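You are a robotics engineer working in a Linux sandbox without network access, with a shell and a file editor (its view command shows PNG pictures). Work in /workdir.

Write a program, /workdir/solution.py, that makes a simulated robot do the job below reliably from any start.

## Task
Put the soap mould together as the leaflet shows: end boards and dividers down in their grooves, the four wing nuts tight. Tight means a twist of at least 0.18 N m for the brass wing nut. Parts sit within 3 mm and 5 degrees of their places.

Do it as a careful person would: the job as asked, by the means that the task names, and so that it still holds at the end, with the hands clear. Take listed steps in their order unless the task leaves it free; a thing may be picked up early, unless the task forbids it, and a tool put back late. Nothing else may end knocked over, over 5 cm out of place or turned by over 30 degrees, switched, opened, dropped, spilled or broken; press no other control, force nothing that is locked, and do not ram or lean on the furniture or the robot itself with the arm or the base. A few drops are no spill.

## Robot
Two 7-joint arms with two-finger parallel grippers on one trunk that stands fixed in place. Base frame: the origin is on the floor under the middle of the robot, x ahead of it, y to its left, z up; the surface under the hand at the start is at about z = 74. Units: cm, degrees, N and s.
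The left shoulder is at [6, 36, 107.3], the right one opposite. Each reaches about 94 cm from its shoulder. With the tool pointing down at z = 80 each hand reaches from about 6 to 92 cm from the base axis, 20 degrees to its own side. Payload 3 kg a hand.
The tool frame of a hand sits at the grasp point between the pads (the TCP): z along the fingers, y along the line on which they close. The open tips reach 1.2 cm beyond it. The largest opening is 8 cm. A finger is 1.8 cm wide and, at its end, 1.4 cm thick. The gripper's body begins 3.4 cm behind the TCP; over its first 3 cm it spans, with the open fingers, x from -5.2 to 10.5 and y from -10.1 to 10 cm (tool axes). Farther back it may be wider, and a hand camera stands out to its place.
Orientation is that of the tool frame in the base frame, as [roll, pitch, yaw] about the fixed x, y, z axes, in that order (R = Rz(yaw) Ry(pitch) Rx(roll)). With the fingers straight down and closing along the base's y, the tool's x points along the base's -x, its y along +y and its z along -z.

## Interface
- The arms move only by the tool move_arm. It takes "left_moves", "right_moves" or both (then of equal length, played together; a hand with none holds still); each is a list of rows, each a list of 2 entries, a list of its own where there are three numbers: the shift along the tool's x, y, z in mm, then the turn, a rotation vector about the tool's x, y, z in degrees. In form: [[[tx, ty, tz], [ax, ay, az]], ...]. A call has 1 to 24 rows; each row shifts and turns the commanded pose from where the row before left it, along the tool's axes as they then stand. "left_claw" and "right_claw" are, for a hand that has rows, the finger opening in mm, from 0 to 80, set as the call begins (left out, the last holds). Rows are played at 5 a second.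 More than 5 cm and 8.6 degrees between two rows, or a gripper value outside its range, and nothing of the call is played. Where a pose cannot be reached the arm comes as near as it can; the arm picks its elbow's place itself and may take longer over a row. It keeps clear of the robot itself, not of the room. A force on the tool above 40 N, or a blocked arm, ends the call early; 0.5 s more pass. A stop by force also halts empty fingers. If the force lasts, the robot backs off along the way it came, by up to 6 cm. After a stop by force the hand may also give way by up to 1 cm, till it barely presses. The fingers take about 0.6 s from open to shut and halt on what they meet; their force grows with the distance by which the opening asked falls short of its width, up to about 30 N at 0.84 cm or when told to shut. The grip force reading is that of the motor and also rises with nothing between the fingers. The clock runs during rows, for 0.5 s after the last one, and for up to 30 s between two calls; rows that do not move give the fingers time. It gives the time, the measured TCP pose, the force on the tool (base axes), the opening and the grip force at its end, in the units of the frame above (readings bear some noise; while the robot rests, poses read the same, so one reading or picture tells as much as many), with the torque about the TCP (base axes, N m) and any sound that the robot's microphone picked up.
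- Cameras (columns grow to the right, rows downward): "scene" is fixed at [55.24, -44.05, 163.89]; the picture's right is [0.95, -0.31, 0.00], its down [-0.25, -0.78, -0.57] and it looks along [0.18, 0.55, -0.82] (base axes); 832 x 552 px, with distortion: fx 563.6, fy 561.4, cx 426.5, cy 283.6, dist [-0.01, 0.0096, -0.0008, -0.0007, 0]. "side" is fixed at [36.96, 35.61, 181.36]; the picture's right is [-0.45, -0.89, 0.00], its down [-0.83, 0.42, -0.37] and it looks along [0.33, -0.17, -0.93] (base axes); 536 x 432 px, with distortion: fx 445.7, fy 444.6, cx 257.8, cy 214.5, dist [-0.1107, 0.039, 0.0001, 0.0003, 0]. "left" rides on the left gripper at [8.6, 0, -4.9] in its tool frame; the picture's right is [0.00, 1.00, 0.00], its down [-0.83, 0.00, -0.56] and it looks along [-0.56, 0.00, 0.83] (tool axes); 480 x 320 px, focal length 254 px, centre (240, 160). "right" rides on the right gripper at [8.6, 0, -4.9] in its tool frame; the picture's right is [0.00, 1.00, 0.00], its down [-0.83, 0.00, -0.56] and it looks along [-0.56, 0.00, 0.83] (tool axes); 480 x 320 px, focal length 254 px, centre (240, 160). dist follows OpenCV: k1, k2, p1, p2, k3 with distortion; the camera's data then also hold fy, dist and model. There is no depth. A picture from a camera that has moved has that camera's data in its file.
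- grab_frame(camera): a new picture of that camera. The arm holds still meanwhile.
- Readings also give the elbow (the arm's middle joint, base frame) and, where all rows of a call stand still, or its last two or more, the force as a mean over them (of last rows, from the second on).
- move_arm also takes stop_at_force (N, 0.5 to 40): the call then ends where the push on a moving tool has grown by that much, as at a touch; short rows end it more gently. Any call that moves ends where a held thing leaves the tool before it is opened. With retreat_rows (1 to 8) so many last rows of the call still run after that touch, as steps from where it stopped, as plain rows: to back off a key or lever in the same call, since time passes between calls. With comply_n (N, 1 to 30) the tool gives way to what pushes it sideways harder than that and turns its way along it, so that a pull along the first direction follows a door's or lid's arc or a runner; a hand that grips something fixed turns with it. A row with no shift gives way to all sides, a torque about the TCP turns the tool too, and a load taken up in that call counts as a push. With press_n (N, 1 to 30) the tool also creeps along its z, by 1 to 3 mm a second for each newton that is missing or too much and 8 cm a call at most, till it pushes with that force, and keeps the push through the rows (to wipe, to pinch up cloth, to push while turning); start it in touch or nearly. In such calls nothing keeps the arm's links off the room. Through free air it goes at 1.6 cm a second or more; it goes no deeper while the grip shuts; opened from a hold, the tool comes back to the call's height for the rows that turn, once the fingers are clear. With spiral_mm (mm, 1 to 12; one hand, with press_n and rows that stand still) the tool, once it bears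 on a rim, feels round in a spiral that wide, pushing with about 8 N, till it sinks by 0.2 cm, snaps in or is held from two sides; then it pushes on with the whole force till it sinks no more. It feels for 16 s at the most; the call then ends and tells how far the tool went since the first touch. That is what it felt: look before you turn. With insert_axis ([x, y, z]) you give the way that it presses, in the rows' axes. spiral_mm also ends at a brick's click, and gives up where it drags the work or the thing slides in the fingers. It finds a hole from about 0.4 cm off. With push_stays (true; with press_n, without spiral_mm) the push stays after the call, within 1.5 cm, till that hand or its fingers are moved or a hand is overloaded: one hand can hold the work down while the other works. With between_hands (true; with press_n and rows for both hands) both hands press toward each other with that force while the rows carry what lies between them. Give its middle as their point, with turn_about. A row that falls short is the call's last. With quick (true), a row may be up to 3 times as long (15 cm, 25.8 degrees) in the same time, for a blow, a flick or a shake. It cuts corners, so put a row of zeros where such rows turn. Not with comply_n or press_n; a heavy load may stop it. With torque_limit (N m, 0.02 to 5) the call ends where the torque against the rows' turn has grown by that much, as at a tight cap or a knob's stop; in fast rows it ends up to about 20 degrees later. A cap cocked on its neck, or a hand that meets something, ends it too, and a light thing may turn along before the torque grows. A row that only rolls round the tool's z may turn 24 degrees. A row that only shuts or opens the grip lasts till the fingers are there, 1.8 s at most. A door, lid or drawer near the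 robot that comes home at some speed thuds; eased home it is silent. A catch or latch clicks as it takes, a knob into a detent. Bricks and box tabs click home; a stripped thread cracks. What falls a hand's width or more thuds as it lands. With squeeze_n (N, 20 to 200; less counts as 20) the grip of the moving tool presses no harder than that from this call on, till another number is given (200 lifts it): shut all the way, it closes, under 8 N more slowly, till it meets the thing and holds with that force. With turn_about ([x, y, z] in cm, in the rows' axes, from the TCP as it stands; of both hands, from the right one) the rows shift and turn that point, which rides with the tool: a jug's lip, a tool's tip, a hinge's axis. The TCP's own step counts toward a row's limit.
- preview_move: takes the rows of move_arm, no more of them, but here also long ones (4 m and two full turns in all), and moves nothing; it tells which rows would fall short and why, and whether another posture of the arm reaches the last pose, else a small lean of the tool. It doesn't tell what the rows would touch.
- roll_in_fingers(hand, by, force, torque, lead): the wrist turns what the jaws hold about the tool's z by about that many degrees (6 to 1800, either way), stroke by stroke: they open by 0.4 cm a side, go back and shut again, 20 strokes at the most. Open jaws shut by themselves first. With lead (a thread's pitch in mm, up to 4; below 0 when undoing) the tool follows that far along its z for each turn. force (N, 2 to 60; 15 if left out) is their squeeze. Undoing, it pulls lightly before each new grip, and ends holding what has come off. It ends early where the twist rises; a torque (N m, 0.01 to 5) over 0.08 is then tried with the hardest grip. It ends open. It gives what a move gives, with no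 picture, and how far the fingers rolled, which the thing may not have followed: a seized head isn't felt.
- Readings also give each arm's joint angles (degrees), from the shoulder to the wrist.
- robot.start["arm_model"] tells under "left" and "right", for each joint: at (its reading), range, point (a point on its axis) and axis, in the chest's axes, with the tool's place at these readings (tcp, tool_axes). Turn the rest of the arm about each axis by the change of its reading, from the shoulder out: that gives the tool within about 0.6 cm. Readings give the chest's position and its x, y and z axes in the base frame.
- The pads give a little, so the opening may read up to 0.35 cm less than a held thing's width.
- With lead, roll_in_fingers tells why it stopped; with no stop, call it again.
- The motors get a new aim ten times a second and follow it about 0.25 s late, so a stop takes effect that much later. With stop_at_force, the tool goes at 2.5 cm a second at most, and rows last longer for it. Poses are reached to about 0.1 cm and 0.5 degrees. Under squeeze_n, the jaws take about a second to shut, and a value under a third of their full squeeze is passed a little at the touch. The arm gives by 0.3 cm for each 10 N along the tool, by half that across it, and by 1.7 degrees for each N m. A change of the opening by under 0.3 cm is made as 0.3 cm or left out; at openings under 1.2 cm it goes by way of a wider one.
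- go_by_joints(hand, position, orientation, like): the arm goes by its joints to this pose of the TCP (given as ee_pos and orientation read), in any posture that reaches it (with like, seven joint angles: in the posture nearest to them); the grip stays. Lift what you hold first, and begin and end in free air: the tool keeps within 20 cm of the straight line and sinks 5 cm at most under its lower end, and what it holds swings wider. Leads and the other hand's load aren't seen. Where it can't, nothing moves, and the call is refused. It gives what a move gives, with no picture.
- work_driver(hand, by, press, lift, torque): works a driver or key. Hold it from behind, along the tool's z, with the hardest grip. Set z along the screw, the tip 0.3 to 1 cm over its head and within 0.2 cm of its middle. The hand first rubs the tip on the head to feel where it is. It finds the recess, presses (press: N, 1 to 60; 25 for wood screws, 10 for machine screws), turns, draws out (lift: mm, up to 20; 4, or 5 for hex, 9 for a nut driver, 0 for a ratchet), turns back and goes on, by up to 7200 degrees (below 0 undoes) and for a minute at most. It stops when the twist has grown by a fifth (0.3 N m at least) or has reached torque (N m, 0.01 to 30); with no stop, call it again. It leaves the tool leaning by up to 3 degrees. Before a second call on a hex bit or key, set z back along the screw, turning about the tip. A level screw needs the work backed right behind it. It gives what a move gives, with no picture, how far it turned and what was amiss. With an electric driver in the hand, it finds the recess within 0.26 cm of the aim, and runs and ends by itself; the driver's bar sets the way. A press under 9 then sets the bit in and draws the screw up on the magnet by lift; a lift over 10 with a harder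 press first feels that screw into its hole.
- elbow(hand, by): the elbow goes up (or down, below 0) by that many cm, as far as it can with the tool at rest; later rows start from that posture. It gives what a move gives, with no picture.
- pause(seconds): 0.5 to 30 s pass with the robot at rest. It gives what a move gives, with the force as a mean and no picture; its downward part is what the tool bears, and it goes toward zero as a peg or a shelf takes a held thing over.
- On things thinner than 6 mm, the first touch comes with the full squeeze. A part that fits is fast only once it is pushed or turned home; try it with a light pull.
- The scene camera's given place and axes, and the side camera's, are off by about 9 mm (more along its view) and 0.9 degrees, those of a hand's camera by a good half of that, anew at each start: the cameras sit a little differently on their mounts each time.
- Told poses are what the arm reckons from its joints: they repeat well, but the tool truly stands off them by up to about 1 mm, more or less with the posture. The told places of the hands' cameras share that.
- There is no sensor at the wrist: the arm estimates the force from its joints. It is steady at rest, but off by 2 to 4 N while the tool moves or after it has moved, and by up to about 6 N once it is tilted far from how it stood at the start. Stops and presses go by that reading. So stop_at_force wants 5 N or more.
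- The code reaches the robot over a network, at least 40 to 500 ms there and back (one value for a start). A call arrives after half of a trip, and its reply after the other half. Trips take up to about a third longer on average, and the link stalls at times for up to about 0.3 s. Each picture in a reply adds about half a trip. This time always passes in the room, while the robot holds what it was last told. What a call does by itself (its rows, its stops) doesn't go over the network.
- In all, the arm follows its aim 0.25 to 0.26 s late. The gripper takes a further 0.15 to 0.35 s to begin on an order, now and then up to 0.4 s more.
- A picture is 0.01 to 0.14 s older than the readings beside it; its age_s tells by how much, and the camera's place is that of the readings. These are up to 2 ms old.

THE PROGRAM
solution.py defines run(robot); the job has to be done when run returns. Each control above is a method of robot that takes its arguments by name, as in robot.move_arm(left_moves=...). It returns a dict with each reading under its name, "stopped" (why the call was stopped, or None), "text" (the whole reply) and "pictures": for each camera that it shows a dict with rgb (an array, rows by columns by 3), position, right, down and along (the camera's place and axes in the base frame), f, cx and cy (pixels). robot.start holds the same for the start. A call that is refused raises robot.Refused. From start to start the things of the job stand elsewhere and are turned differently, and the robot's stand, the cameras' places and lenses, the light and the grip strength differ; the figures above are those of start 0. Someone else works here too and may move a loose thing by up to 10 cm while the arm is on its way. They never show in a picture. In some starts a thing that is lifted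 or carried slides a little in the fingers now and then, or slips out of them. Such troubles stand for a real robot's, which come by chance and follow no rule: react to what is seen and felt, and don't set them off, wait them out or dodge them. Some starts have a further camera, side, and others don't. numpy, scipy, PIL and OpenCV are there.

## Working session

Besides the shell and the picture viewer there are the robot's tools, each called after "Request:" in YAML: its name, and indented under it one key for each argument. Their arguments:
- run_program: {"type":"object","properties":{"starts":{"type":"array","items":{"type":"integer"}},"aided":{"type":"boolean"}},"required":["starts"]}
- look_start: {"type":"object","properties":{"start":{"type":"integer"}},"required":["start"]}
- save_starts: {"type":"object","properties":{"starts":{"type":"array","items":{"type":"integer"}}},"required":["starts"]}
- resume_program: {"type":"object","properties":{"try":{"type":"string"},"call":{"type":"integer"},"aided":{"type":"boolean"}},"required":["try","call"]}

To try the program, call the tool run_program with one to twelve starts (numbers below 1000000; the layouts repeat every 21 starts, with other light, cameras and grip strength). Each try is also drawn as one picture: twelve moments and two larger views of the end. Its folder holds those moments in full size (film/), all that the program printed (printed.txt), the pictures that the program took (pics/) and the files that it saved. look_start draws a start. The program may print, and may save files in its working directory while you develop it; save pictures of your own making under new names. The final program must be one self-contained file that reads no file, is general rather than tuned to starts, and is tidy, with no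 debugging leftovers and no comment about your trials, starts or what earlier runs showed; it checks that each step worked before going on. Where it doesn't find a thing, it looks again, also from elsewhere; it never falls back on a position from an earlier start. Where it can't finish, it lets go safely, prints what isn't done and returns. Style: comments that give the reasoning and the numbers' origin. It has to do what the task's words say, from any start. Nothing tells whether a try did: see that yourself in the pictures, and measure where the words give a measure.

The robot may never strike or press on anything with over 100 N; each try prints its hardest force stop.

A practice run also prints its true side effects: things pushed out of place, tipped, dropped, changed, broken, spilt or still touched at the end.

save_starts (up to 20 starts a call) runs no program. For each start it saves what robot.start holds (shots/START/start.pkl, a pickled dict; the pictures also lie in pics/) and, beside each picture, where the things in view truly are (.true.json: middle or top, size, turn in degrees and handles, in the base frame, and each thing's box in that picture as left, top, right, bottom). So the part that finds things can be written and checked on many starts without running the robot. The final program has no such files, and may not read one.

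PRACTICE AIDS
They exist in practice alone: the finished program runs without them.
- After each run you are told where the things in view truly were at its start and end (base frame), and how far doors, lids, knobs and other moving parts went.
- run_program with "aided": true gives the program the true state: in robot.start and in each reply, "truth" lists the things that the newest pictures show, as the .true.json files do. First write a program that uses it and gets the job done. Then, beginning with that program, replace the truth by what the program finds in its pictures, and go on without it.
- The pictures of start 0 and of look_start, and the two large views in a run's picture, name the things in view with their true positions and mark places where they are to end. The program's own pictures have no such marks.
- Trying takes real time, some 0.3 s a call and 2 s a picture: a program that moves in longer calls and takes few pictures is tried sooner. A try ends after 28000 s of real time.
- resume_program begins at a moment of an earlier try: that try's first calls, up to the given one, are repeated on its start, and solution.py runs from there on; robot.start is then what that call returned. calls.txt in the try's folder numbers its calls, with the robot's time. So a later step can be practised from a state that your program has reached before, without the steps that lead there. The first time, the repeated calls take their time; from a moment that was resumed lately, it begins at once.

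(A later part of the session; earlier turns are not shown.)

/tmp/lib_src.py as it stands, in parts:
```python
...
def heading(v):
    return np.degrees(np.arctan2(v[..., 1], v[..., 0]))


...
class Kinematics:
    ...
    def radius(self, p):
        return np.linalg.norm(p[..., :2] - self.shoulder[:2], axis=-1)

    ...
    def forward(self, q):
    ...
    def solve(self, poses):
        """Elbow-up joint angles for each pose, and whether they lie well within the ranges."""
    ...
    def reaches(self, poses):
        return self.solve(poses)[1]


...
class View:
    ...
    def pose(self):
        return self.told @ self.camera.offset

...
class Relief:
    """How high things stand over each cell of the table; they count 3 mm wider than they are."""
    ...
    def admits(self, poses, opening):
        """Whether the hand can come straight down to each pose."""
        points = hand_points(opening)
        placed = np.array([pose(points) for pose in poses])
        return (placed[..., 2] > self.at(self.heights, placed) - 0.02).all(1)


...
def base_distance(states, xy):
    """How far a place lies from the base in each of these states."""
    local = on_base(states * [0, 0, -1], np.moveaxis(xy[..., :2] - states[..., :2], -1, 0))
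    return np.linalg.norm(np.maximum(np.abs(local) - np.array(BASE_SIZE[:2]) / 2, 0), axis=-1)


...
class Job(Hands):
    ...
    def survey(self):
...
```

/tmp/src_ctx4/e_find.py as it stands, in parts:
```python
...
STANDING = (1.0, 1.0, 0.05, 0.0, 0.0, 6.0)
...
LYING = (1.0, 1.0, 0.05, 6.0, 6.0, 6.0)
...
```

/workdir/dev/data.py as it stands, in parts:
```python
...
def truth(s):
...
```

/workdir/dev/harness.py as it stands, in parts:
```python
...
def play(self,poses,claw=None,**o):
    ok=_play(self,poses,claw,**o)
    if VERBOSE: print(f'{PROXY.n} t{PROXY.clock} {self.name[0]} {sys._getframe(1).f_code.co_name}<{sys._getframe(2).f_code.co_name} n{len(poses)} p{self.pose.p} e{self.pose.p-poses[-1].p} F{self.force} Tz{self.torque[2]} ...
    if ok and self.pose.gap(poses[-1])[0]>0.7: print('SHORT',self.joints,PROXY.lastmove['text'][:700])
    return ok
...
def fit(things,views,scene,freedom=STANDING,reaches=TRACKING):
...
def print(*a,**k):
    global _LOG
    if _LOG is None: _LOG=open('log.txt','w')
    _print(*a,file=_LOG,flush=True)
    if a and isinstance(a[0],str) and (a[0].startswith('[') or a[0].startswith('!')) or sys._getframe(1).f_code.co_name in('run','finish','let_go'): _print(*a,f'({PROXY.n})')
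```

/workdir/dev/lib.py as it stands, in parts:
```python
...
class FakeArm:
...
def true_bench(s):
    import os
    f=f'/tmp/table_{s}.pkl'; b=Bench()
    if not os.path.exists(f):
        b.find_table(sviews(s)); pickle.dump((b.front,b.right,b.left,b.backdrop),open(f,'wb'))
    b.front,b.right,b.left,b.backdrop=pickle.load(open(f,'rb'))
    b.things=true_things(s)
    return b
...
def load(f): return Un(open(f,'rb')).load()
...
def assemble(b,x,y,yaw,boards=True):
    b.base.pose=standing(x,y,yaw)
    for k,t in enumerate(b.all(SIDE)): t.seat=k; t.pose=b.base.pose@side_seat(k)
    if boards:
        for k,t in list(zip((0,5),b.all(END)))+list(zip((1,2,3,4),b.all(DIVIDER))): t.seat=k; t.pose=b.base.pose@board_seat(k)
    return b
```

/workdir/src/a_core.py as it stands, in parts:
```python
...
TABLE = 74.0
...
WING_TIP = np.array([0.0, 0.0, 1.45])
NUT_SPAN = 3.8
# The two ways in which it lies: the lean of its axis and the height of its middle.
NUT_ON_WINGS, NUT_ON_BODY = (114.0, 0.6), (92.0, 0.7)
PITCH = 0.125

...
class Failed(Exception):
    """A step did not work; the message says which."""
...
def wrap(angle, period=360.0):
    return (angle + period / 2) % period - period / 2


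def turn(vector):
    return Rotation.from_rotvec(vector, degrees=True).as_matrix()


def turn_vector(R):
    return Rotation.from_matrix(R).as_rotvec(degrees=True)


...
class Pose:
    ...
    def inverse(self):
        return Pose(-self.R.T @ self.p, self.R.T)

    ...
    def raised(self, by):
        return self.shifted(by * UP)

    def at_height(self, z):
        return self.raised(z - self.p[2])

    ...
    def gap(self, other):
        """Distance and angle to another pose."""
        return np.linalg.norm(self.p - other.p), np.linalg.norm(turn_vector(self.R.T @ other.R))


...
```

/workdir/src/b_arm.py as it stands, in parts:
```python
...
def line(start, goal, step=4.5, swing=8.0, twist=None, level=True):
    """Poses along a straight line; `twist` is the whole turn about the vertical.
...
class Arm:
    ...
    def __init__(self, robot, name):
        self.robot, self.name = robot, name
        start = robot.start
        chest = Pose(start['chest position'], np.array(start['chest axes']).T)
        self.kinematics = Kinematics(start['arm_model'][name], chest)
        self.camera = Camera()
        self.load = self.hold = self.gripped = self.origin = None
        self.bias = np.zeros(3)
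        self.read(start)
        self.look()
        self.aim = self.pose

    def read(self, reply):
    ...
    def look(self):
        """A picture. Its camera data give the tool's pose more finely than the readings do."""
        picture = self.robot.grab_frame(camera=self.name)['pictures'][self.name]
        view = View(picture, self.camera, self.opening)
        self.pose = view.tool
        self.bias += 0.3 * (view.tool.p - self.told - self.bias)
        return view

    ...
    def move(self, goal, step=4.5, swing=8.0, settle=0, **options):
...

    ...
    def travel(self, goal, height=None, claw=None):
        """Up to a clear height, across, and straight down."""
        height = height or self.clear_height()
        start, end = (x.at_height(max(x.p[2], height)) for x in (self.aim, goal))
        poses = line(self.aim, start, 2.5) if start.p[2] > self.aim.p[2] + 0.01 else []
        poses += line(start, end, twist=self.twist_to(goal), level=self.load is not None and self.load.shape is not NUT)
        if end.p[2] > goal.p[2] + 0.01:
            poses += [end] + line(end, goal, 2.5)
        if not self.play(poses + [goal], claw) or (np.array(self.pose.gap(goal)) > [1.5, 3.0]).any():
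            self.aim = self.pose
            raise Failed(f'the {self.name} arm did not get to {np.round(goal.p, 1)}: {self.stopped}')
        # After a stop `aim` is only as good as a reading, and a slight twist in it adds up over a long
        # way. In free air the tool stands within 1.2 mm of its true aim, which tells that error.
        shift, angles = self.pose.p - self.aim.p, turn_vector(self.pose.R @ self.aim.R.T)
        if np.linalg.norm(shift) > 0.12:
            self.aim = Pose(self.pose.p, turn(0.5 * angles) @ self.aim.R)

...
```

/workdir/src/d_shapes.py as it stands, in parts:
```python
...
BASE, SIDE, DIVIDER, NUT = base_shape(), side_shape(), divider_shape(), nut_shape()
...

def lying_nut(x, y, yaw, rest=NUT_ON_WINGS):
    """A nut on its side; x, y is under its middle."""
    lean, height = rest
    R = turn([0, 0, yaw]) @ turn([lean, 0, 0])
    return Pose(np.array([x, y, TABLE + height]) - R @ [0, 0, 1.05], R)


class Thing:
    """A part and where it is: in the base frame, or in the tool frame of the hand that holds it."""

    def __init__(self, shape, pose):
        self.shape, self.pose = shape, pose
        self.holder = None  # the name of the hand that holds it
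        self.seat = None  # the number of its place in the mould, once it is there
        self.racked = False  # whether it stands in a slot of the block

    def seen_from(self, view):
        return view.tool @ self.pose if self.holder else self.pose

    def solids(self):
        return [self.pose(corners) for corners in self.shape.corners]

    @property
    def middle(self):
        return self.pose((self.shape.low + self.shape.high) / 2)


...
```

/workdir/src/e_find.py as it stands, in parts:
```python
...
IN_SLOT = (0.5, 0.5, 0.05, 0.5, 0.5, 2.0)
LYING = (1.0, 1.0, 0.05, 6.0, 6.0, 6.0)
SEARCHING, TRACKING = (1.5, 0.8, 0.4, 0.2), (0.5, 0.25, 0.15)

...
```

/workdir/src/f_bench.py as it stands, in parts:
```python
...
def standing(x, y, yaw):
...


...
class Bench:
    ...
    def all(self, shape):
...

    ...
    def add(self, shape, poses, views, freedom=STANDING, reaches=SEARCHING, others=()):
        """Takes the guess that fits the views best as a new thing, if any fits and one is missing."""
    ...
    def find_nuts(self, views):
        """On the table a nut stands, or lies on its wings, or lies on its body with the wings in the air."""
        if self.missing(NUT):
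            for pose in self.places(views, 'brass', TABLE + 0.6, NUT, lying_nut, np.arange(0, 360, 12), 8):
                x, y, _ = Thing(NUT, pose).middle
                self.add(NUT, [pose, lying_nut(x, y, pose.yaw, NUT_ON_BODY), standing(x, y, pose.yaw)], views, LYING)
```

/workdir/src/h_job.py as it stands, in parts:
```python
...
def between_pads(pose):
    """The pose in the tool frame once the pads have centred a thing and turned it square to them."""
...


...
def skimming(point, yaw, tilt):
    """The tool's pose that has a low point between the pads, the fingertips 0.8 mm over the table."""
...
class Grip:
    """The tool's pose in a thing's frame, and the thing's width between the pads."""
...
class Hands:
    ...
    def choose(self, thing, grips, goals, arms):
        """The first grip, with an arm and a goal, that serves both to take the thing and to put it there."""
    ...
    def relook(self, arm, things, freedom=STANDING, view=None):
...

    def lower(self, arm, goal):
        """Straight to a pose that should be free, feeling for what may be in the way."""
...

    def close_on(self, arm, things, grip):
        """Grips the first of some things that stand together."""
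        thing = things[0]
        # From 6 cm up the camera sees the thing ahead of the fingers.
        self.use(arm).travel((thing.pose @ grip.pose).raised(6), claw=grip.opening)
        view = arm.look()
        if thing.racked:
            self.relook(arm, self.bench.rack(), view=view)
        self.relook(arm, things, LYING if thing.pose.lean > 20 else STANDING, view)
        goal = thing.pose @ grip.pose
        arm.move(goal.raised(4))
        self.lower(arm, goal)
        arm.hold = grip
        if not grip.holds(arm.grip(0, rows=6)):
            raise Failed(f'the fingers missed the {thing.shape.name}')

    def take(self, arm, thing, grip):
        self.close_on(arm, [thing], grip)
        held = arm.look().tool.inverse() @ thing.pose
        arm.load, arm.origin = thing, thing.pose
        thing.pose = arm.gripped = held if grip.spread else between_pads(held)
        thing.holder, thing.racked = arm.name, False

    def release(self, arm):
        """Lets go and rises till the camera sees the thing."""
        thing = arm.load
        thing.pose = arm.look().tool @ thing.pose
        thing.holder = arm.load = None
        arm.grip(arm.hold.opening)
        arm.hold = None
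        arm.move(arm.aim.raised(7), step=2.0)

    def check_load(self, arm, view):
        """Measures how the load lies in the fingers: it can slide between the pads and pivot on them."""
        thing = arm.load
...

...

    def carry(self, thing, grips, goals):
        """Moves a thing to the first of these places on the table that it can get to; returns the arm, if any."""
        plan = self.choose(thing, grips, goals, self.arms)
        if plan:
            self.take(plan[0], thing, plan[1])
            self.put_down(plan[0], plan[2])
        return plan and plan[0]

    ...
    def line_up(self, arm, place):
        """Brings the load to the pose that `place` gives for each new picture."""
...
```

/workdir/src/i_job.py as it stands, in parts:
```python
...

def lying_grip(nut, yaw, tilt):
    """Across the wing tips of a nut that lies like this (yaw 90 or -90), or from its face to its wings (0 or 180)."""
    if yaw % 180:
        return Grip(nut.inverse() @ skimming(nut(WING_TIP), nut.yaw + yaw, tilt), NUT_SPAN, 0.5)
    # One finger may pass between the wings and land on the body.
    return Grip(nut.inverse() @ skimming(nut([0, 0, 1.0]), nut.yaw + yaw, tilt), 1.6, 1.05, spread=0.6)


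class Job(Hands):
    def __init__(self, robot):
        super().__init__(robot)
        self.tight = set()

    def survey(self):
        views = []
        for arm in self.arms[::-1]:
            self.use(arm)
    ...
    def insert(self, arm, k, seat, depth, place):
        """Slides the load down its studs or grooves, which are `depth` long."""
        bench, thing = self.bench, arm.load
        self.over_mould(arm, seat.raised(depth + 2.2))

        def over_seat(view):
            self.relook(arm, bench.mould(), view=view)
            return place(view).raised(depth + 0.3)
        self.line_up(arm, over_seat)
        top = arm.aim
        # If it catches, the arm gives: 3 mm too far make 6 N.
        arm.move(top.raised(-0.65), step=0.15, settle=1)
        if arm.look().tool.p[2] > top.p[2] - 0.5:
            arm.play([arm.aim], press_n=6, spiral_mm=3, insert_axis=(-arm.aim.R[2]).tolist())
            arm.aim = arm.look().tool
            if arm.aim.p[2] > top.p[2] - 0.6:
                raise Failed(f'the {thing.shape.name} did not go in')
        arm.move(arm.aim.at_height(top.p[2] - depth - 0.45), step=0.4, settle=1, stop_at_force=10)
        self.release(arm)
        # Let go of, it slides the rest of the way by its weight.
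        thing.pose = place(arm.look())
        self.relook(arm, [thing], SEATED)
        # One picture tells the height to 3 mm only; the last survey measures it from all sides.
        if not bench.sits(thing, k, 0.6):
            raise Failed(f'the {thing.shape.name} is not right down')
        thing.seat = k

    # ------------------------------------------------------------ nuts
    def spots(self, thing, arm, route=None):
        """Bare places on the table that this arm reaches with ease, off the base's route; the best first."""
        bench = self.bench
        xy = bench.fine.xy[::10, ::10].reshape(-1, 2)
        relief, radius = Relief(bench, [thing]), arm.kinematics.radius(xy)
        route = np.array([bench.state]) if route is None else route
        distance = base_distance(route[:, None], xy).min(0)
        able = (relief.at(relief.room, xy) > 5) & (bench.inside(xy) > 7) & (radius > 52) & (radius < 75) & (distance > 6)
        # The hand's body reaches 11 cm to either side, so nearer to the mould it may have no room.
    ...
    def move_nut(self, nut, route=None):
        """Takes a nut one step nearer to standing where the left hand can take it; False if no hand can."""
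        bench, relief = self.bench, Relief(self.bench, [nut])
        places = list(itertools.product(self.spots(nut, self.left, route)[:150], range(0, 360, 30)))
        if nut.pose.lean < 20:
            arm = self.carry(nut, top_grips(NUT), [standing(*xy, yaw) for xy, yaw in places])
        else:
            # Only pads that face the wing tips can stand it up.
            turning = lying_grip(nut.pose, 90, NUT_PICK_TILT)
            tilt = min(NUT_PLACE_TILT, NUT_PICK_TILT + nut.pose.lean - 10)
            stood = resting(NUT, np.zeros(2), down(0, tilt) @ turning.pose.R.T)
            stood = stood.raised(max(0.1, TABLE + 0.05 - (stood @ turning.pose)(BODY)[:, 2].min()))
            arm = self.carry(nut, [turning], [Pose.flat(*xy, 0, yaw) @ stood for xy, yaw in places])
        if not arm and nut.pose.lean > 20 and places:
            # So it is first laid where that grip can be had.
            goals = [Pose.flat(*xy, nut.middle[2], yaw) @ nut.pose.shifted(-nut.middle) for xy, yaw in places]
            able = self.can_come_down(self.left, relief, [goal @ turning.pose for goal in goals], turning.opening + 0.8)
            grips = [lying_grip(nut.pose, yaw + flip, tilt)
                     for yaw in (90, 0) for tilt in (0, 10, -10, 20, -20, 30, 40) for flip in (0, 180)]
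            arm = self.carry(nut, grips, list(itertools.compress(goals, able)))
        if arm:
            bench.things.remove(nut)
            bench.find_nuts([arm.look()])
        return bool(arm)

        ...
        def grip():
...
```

```bash
cd /workdir && python3 - <<'E'
s=open('src/a_core.py').read()
s=s.replace('''# The two ways in which it lies: the lean of its axis and the height of its middle.
NUT_ON_WINGS, NUT_ON_BODY = (114.0, 0.6), (92.0, 0.7)
''','''# How it lies, on both wings or on its body and one wing: its axis' lean, its roll, its middle's height.
NUT_RESTS = ((114.0, 0.0, 0.6), (95.0, 12.0, 0.68), (95.0, -12.0, 0.68))
''')
open('src/a_core.py','w').write(s)

s=open('src/d_shapes.py').read()
old=s[s.index("def lying_nut("):s.index("class Thing:")]
s=s.replace(old,'''def lying_nut(x, y, yaw, rest=NUT_RESTS[0]):
    """A nut on its side; x, y is under its middle."""
    lean, roll, height = rest
    R = turn([0, 0, yaw]) @ turn([lean, 0, 0]) @ turn([0, 0, roll])
    return Pose(np.array([x, y, TABLE + height]) - R @ [0, 0, 1.05], R)


''')
open('src/d_shapes.py','w').write(s)

s=open('src/e_find.py').read()
s=s.replace("LYING = (1.0, 1.0, 0.05, 6.0, 6.0, 6.0)\n","")
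open('src/e_find.py','w').write(s)

s=open('src/f_bench.py').read()
s=s.replace('''self.add(NUT, [pose, lying_nut(x, y, pose.yaw, NUT_ON_BODY), standing(x, y, pose.yaw)], views, LYING)''','''self.add(NUT, [lying_nut(x, y, pose.yaw, rest) for rest in NUT_RESTS] + [standing(x, y, pose.yaw)], views)''')
s=s.replace('''        """On the table a nut stands, or lies on its wings, or lies on its body with the wings in the air."""
''','')
open('src/f_bench.py','w').write(s)

s=open('src/b_arm.py').read()
s=s.replace('''        if not self.play(poses + [goal], claw) or (np.array(self.pose.gap(goal)) > [1.5, 3.0]).any():
''','''        self.play(poses + [goal], claw)
        if (np.array(self.pose.gap(goal)) > [1.5, 3.0]).any():
''')
s=s.replace("self.load = self.hold = self.gripped = self.origin = None","self.load = self.hold = self.gripped = self.sighted = self.origin = None")
open('src/b_arm.py','w').write(s)

s=open('src/h_job.py').read()
s=s.replace("self.relook(arm, things, LYING if thing.pose.lean > 20 else STANDING, view)","self.relook(arm, things, view=view)")
old=s[s.index("    def take(self, arm, thing, grip):"):s.index("    def release(self, arm):")]
s=s.replace(old,'''    def take(self, arm, thing, grip):
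        self.close_on(arm, [thing], grip)
        view = arm.look()
        held = view.tool.inverse() @ thing.pose
        arm.load, arm.origin = thing, thing.pose
        thing.pose = arm.gripped = held if grip.spread else between_pads(held)
        thing.holder, thing.racked = arm.name, False
        arm.sighted = self.sight(arm, view, arm.gripped)[0]

    def sight(self, arm, view, guess):
        """The load's pose in the tool frame as one picture gives it, and the share of edges met."""
        thing = Thing(arm.load.shape, guess)
        thing.holder = arm.name
        scene = [other for other in self.bench.scene(arm.name) if other is not arm.load]
        share = fit([thing], [view], scene, (0.4, 0.03, 0.4, 0.3, 3.0, 0.3), (0.6, 0.3, 0.15, 0.15))
        return thing.pose, share

''')
old=s[s.index("        thing.pose = arm.gripped\n        fit("):s.index("    def carry(")]
s=s.replace(old,'''        sighted, share = self.sight(arm, view, arm.sighted)
        change = sighted @ arm.sighted.inverse()
        corners = arm.gripped(np.concatenate(thing.shape.corners))
        print('    slid', thing.shape.name, round(share, 2), np.abs(change(corners) - corners).max(0), change.p, turn_vector(change.R))
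        if thing.shape is SIDE and np.abs(change(corners) - corners).max() > 0.15:
            arm.gripped, arm.sighted = change @ arm.gripped, sighted
        thing.pose = arm.gripped
        fit([thing], [view], self.bench.scene(arm.name), (0.01, 0.03, 0.01, 0.3, 0.05, 0.3))

    def put_down(self, arm, goal):
        """Sets the load on the table."""
        tool = goal @ arm.hold.pose
        arm.travel(tool.raised(2))
        self.check_load(arm, arm.look())
        self.lower(arm, tool)
        self.release(arm)

''')
open('src/h_job.py','w').write(s)

s=open('src/i_job.py').read()
old=s[s.index("        self.line_up(arm, over_seat)\n        top = arm.aim"):s.index("        self.release(arm)\n        # Let go of")]
s=s.replace(old,'''        # The holes and grooves take it from 1.5 mm off; if it catches, it is felt in with a wobble.
        for wobble in (0.0, 0.2, 0.3, 0.2, 0.35):
            self.line_up(arm, over_seat)
            top = arm.aim
            if self.enter(arm, wobble):
                bottom = arm.aim.at_height(top.p[2] - depth - 0.45)
                arm.move(bottom, step=0.4, settle=1, stop_at_force=10)
                if arm.pose.gap(bottom)[0] < 0.8:
                    break
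            arm.move(top.raised(0.4), step=0.4)
        else:
            raise Failed(f'the {thing.shape.name} did not go in')
''')
s=s.replace('''    # ------------------------------------------------------------ nuts
''','''    def enter(self, arm, wobble):
        """Lowers the load from 3 mm over its studs or grooves to 6 mm below that; True if both its ends followed."""
        shape, top = arm.load.shape, arm.aim
        ends = np.array([shape.low, shape.high]) * [1, 1, 0]
        before = (arm.pose @ arm.load.pose)(ends)
        # If it catches, the arm gives: 3 mm too far make 6 N. The ends circle and swing at different paces.
        poses = line(top, top.raised(-0.4), 0.15)
        for t in np.linspace(0, 1, 24) if wobble else ():
            size = wobble * min(1, 5 * t, 10 * (1 - t))
            swing = np.degrees(size / shape.high.max()) * np.sin(2 * np.pi * 2.2 * t)
            shift = turn([0, 0, 360 * 3.2 * t]) @ [size, 0, -0.4 - 0.25 * t]
            poses.append(Pose(top.p + shift, turn([0, 0, swing]) @ top.R))
        arm.play(poses + line(poses[-1], top.raised(-0.9), 0.15) + [top.raised(-0.9)])
        view = arm.look()
        self.check_load(arm, view)
        sunk = (before - (view.tool @ arm.load.pose)(ends))[:, 2]
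        print('    sunk', sunk)
        return sunk.min() > 0.58

    # ------------------------------------------------------------ nuts
''')
old=s[s.index("def lying_grip("):s.index("class Job(Hands):")]
s=s.replace(old,'''def lying_grip(nut, yaw, tilt):
    """A grip on a nut that lies like this: across its wing tips at yaw 90 or 270, else on its middle."""
    if yaw % 180 == 90:
        return Grip(nut.inverse() @ skimming(nut(WING_TIP), nut.yaw + yaw, tilt), NUT_SPAN, 0.5)
    # The pads may land on the wings or pass between them, so the width is not known.
    return Grip(nut.inverse() @ skimming(nut([0, 0, 1.0]), nut.yaw + yaw, tilt), 2.0, 1.3 if yaw % 180 else 0.85, spread=1.9)


''')
s=s.replace('''            grips = [lying_grip(nut.pose, yaw + flip, tilt)
                     for yaw in (90, 0) for tilt in (0, 10, -10, 20, -20, 30, 40) for flip in (0, 180)]''','''            grips = [lying_grip(nut.pose, yaw + flip, tilt) for yaw in (90, 0, 20, -20, 45, -45, 70, -70)
                     for tilt in (0, 10, -10, 20, -20, 30, 40, 48) for flip in (0, 180)]''')
open('src/i_job.py','w').write(s)
E
grep -n "LYING" src/*.py dev/lib.py dev/harness.py dev/t_det.py
dev/py <<'E'
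import time
class D(Dry):
    def carry(s,thing,grips,goals):
        plan=s.choose(thing,grips,goals,s.arms)
        if plan:
            P=thing.pose@plan[1].pose; s.out=(plan[0].name[0],'turn' if len(grips)==1 else 'w%.1f yaw%d lean%d'%(plan[1].width,wrap(P.tool_yaw-thing.pose.yaw),np.linalg.norm(P.tool_lean))); raise StopIteration
for s in range(21):
    b=true_bench(s); b=assemble(b,62 if b.front<54 else 64.3,4,90); j=D(b); o=[]; t0=time.time()
    for nut in b.all(NUT):
        if base_distance(b.state,nut.middle)<3: continue
        try: j.move_nut(nut); o.append(('STUCK',nut.middle[:2].round().tolist()))
        except StopIteration: o.append(j.out)
    print(s,*o,round(time.time()-t0,1))
E
```

```text
0 ('l', 'turn') ('l', 'w3.8 yaw90 lean0') ('l', 'w3.8 yaw90 lean0') ('STUCK', [91.0, 13.0]) 2.1
1 ('l', 'turn') ('l', 'turn') ('l', 'w2.0 yaw0 lean0') ('l', 'w2.0 yaw-160 lean20') 1.3
2 ('l', 'w3.8 yaw90 lean0') ('l', 'w3.8 yaw-90 lean0') ('l', 'w3.8 yaw-90 lean9') ('l', 'turn') 1.5
3 ('l', 'w2.0 yaw-160 lean0') ('l', 'w2.0 yaw20 lean29') ('STUCK', [92.0, 27.0]) 2.8
4 ('l', 'w3.8 yaw90 lean0') ('l', 'w3.8 yaw90 lean0') ('l', 'w3.8 yaw90 lean0') ('l', 'w3.8 yaw90 lean9') 1.8
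5 ('l', 'w3.8 yaw-89 lean10') ('l', 'w3.8 yaw-90 lean20') ('l', 'w3.8 yaw90 lean29') 1.4
6 ('l', 'w3.8 yaw90 lean0') ('l', 'w3.8 yaw-89 lean10') ('STUCK', [77.0, -5.0]) ('l', 'w3.8 yaw-89 lean10') 2.1
7 ('l', 'w3.8 yaw-90 lean0') ('l', 'turn') ('l', 'w3.8 yaw-90 lean10') ('STUCK', [90.0, 14.0]) 1.8
8 ('l', 'w3.8 yaw90 lean20') ('l', 'w3.8 yaw90 lean0') ('l', 'w3.8 yaw90 lean0') 1.4
9 ('l', 'turn') ('l', 'w3.8 yaw90 lean10') 0.6
10 ('l', 'w3.8 yaw-90 lean0') ('l', 'w3.8 yaw90 lean0') ('l', 'w3.8 yaw90 lean0') ('l', 'w2.0 yaw160 lean40') 2.1
11 ('l', 'w3.8 yaw-90 lean0') ('STUCK', [87.0, -5.0]) ('l', 'w2.0 yaw0 lean20') 2.4
12 ('l', 'w3.8 yaw90 lean19') ('l', 'w3.8 yaw-89 lean0') ('l', 'w3.8 yaw90 lean10') ('l', 'w3.8 yaw90 lean0') 2.1
13 ('l', 'w3.8 yaw90 lean0') ('STUCK', [89.0, 7.0]) 1.6
14 ('l', 'turn') ('l', 'turn') ('l', 'w3.8 yaw90 lean10') ('l', 'w2.0 yaw180 lean20') 1.3
15 ('l', 'turn') ('l', 'w3.8 yaw-90 lean0') ('l', 'w2.0 yaw0 lean0') ('l', 'turn') 1.2
16 ('l', 'w3.8 yaw90 lean0') ('l', 'w3.8 yaw90 lean0') ('l', 'w3.8 yaw90 lean9') 1.6
17 ('l', 'turn') ('STUCK', [87.0, -6.0]) 1.6
18 ('l', 'w3.8 yaw90 lean0') ('l', 'turn') ('l', 'w2.0 yaw-180 lean10') ('l', 'w2.0 yaw0 lean0') 1.6
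19 ('l', 'w3.8 yaw90 lean0') ('l', 'turn') ('l', 'w2.0 yaw180 lean40') ('l', 'w2.0 yaw0 lean40') 2.1
20 ('l', 'w3.8 yaw-90 lean0') ('l', 'w2.0 yaw0 lean10') ('STUCK', [88.0, 8.0]) ('l', 'w2.0 yaw0 lean20') 2.6
```

```bash
cd /workdir && dev/py <<'E'
for s,xy in ((0,(91,13)),(3,(92,27)),(6,(77,-5)),(7,(90,14)),(11,(87,-5)),(13,(89,7)),(17,(87,-6)),(20,(88,8))):
    b=true_bench(s); b=assemble(b,62 if b.front<54 else 64.3,4,90); j=Dry(b)
    nut=min(b.all(NUT),key=lambda n:np.linalg.norm(n.middle[:2]-xy)); rel=Relief(b,[nut])
    print(s,nut.middle,round(nut.pose.yaw))
    for arm in j.arms:
        k=arm.kinematics; az=heading(nut.middle-k.shoulder); print('  ',arm.name,'r',k.radius(nut.middle).round(1))
        for t in (-30,20,30,40,50,55):
            P=[skimming(nut.pose([0,0,1.]),az+y,t) for y in range(0,360,15)]
            a=rel.admits(P,4.6); r=k.reaches(P); r9=k.reaches([p.raised(9) for p in P])
            if r.any(): print('      ',t,[(y,int(aa),int(bb)) for y,aa,bb,cc in zip(range(0,360,15),a,r9,r) if cc])
E
```

```text
0 [91.489 13.32  74.61 ] 28
   left r 88.5
   right r 98.7
3 [91.792 26.979 74.61 ] 160
   left r 86.3
       40 [(195, 1, 1)]
       50 [(210, 1, 1)]
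       55 [(210, 0, 1)]
   right r 106.4
6 [77.491 -4.679 74.61 ] 23
   left r 82.3
       -30 [(0, 0, 1), (15, 0, 1), (30, 0, 1), (45, 0, 1), (315, 0, 1), (330, 0, 1), (345, 0, 1)]
       20 [(180, 0, 1), (195, 0, 1), (210, 0, 1), (225, 0, 1)]
       30 [(180, 0, 1), (195, 0, 1), (210, 0, 1), (225, 0, 1)]
       40 [(210, 0, 1), (225, 0, 1), (240, 0, 1)]
       50 [(210, 0, 1), (225, 0, 1), (240, 0, 1)]
       55 [(225, 0, 1), (240, 0, 1)]
   right r 78.1
       -30 [(30, 0, 1), (45, 0, 1), (60, 0, 1), (75, 0, 1), (285, 0, 1), (300, 0, 1), (315, 0, 1), (330, 0, 1)]
       20 [(105, 0, 1), (120, 0, 1), (135, 0, 1), (150, 0, 1), (165, 0, 1), (180, 0, 1), (255, 0, 1)]
       30 [(105, 0, 1), (120, 0, 1), (135, 0, 1), (150, 0, 1), (255, 0, 1)]
       40 [(105, 0, 1), (120, 0, 1), (135, 0, 1), (150, 0, 1), (255, 0, 1)]
       50 [(105, 0, 1), (120, 0, 1), (135, 0, 1), (255, 0, 1)]
       55 [(105, 0, 1), (120, 0, 1), (135, 0, 1), (255, 0, 1)]
7 [90.412 14.38  74.61 ] -149
   left r 87.1
   right r 98.3
11 [87.404 -4.977 74.61 ] -9
   left r 91.1
   right r 87.1
13 [89.421  7.29  74.61 ] -116
   left r 88.2
   right r 94.0
17 [87.177 -5.8   74.61 ] 89
   left r 91.3
   right r 86.6
       40 [(165, 1, 1)]
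20 [88.015  8.217 74.61 ] -41
   left r 86.6
       40 [(195, 1, 1)]
   right r 93.2
```

```bash
cd /workdir && dev/py <<'E'
arm=FakeArm('left'); k=arm.kinematics
print(k.low,k.high); d=survey(0)['start']; print(np.array(d['arm_model']['left']['range']).T)
for r in (84,86,87,88,89):
    for t in (30,40,50):
        az=-15; p=k.shoulder+turn([0,0,az])@[r,0,0]; p[2]=74.6
        P=[skimming(p,az+y,t) for y in (180,)]
        q,ok=k.solve(P); tcp,R,pts,_=k.forward(q)
        print(r,t,q[0].round(),ok,'err',np.linalg.norm(tcp-P[0].p).round(2),'stretch',np.linalg.norm(pts[0,4]-k.shoulder).round(2),'tcp r',k.radius(P[0].p).round(2),P[0].p[2].round(2))
for j4 in (10,20,27,35,45,55): print(j4,np.linalg.norm(k.forward(np.array([[0,60,0,j4,0,45,0.]]))[2][0,4]-k.shoulder).round(2))
for s in range(21):
    b=true_bench(s); print(s,sorted([round(float(min(a.kinematics.radius(n.middle) for a in (arm,FakeArm('right')))),1) for n in b.all(NUT)])[-2:],end=' | ')
for s in (121,222,323):
    print(); print(s,truth(s)['brass wing nut'],truth(s%21)['brass wing nut'])
E
```

```text
[-158.  -93. -158.   12. -100.   12. -203.] [158.  93. 158. 168. 100. 173. 113.]
[[-164.  -99. -164.    6. -164.  -33. -209.]
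 [ 164.   99.  164.  174.  164.  179.  119.]]
84 30 [  15.   71.    0.   62.    0.   17. -180.] [ True] err 0.0 stretch 68.58 tcp r 84.11 75.61
84 40 [  15.   71.    0.   68.    0.    1. -180.] [False] err 0.0 stretch 67.39 tcp r 83.93 75.62
84 50 [  15.   74.    0.   69.   -0.  -13. -180.] [False] err 0.0 stretch 67.15 tcp r 83.77 75.57
86 30 [  15.   78.    0.   50.    0.   23. -180.] [ True] err 0.0 stretch 70.51 tcp r 86.11 75.61
86 40 [  15.   76.    0.   58.    0.    6. -180.] [False] err 0.0 stretch 69.29 tcp r 85.93 75.62
86 50 [  15.   79.    0.   60.   -0.   -8. -180.] [False] err 0.0 stretch 69.0 tcp r 85.77 75.57
87 30 [  15.   83.    0.   40.    0.   27. -180.] [False] err 0.0 stretch 71.48 tcp r 87.11 75.61
87 40 [  15.   79.    0.   52.    0.    9. -180.] [False] err 0.0 stretch 70.24 tcp r 86.93 75.62
87 50 [  15.   82.    0.   54.   -0.   -6. -180.] [False] err 0.0 stretch 69.94 tcp r 86.77 75.57
88 30 [  15.   88.    0.   31.    0.   31. -180.] [False] err 0.53 stretch 71.89 tcp r 88.11 75.61
88 40 [  15.   84.    0.   43.    0.   13. -180.] [False] err 0.0 stretch 71.19 tcp r 87.93 75.62
88 50 [  15.   85.    0.   47.    0.   -2. -180.] [False] err 0.0 stretch 70.87 tcp r 87.77 75.57
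89 30 [  15.   94.    0.   19.    0.   37. -180.] [False] err 1.6 stretch 71.79 tcp r 89.11 75.61
89 40 [  15.   93.    0.   27.    0.   21. -180.] [False] err 0.21 stretch 71.94 tcp r 88.93 75.62
89 50 [  15.   92.    0.   34.    0.    4. -180.] [False] err 0.0 stretch 71.81 tcp r 88.77 75.57
10 71.18
20 71.81
27 71.94
35 71.75
45 71.03
55 69.78
0 [77.2, 88.5] | 1 [77.3, 79.5] | 2 [73.7, 79.6] | 3 [85.9, 86.3] | 4 [70.4, 80.1] | 5 [70.6, 84.1] | 6 [78.1, 80.3] | 7 [81.8, 87.1] | 8 [71.3, 72.9] | 9 [69.2, 79.1] | 10 [77.7, 85.6] | 11 [84.1, 87.1] | 12 [77.6, 78.4] | 13 [73.7, 88.2] | 14 [79.1, 84.0] | 15 [72.3, 83.8] | 16 [77.1, 81.0] | 17 [85.8, 86.6] | 18 [67.9, 76.4] | 19 [84.5, 85.3] | 20 [82.7, 86.6] | 
121 [(61.7, 16.5, 74.6, 55.0), (79.4, 24.3, 74.6, 99.0), (82.2, 47.9, 74.6, -75.0), (84.6, 16.3, 74.6, 62.0)] [(61.7, 16.5, 74.6, 55.0), (79.4, 24.3, 74.6, 99.0), (82.2, 47.9, 74.6, -75.0), (84.6, 16.3, 74.6, 62.0)]

222 [(71.9, 18.2, 74.6, -64.0), (77.2, 18.7, 74.6, -78.0), (82.9, 20.5, 74.6, 139.0), (83.3, 29.1, 74.6, -79.0)] [(71.9, 18.2, 74.6, -64.0), (77.2, 18.7, 74.6, -78.0), (82.9, 20.5, 74.6, 139.0), (83.3, 29.1, 74.6, -79.0)]

323 [(62.1, 16.7, 74.6, -58.0), (66.0, 23.4, 74.6, -3.0), (77.3, 34.9, 74.6, 149.0), (77.3, 51.3, 74.6, 8.0)] [(62.1, 16.7, 74.6, -58.0), (66.0, 23.4, 74.6, -3.0), (77.3, 34.9, 74.6, 149.0), (77.3, 51.3, 74.6, 8.0)]
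```

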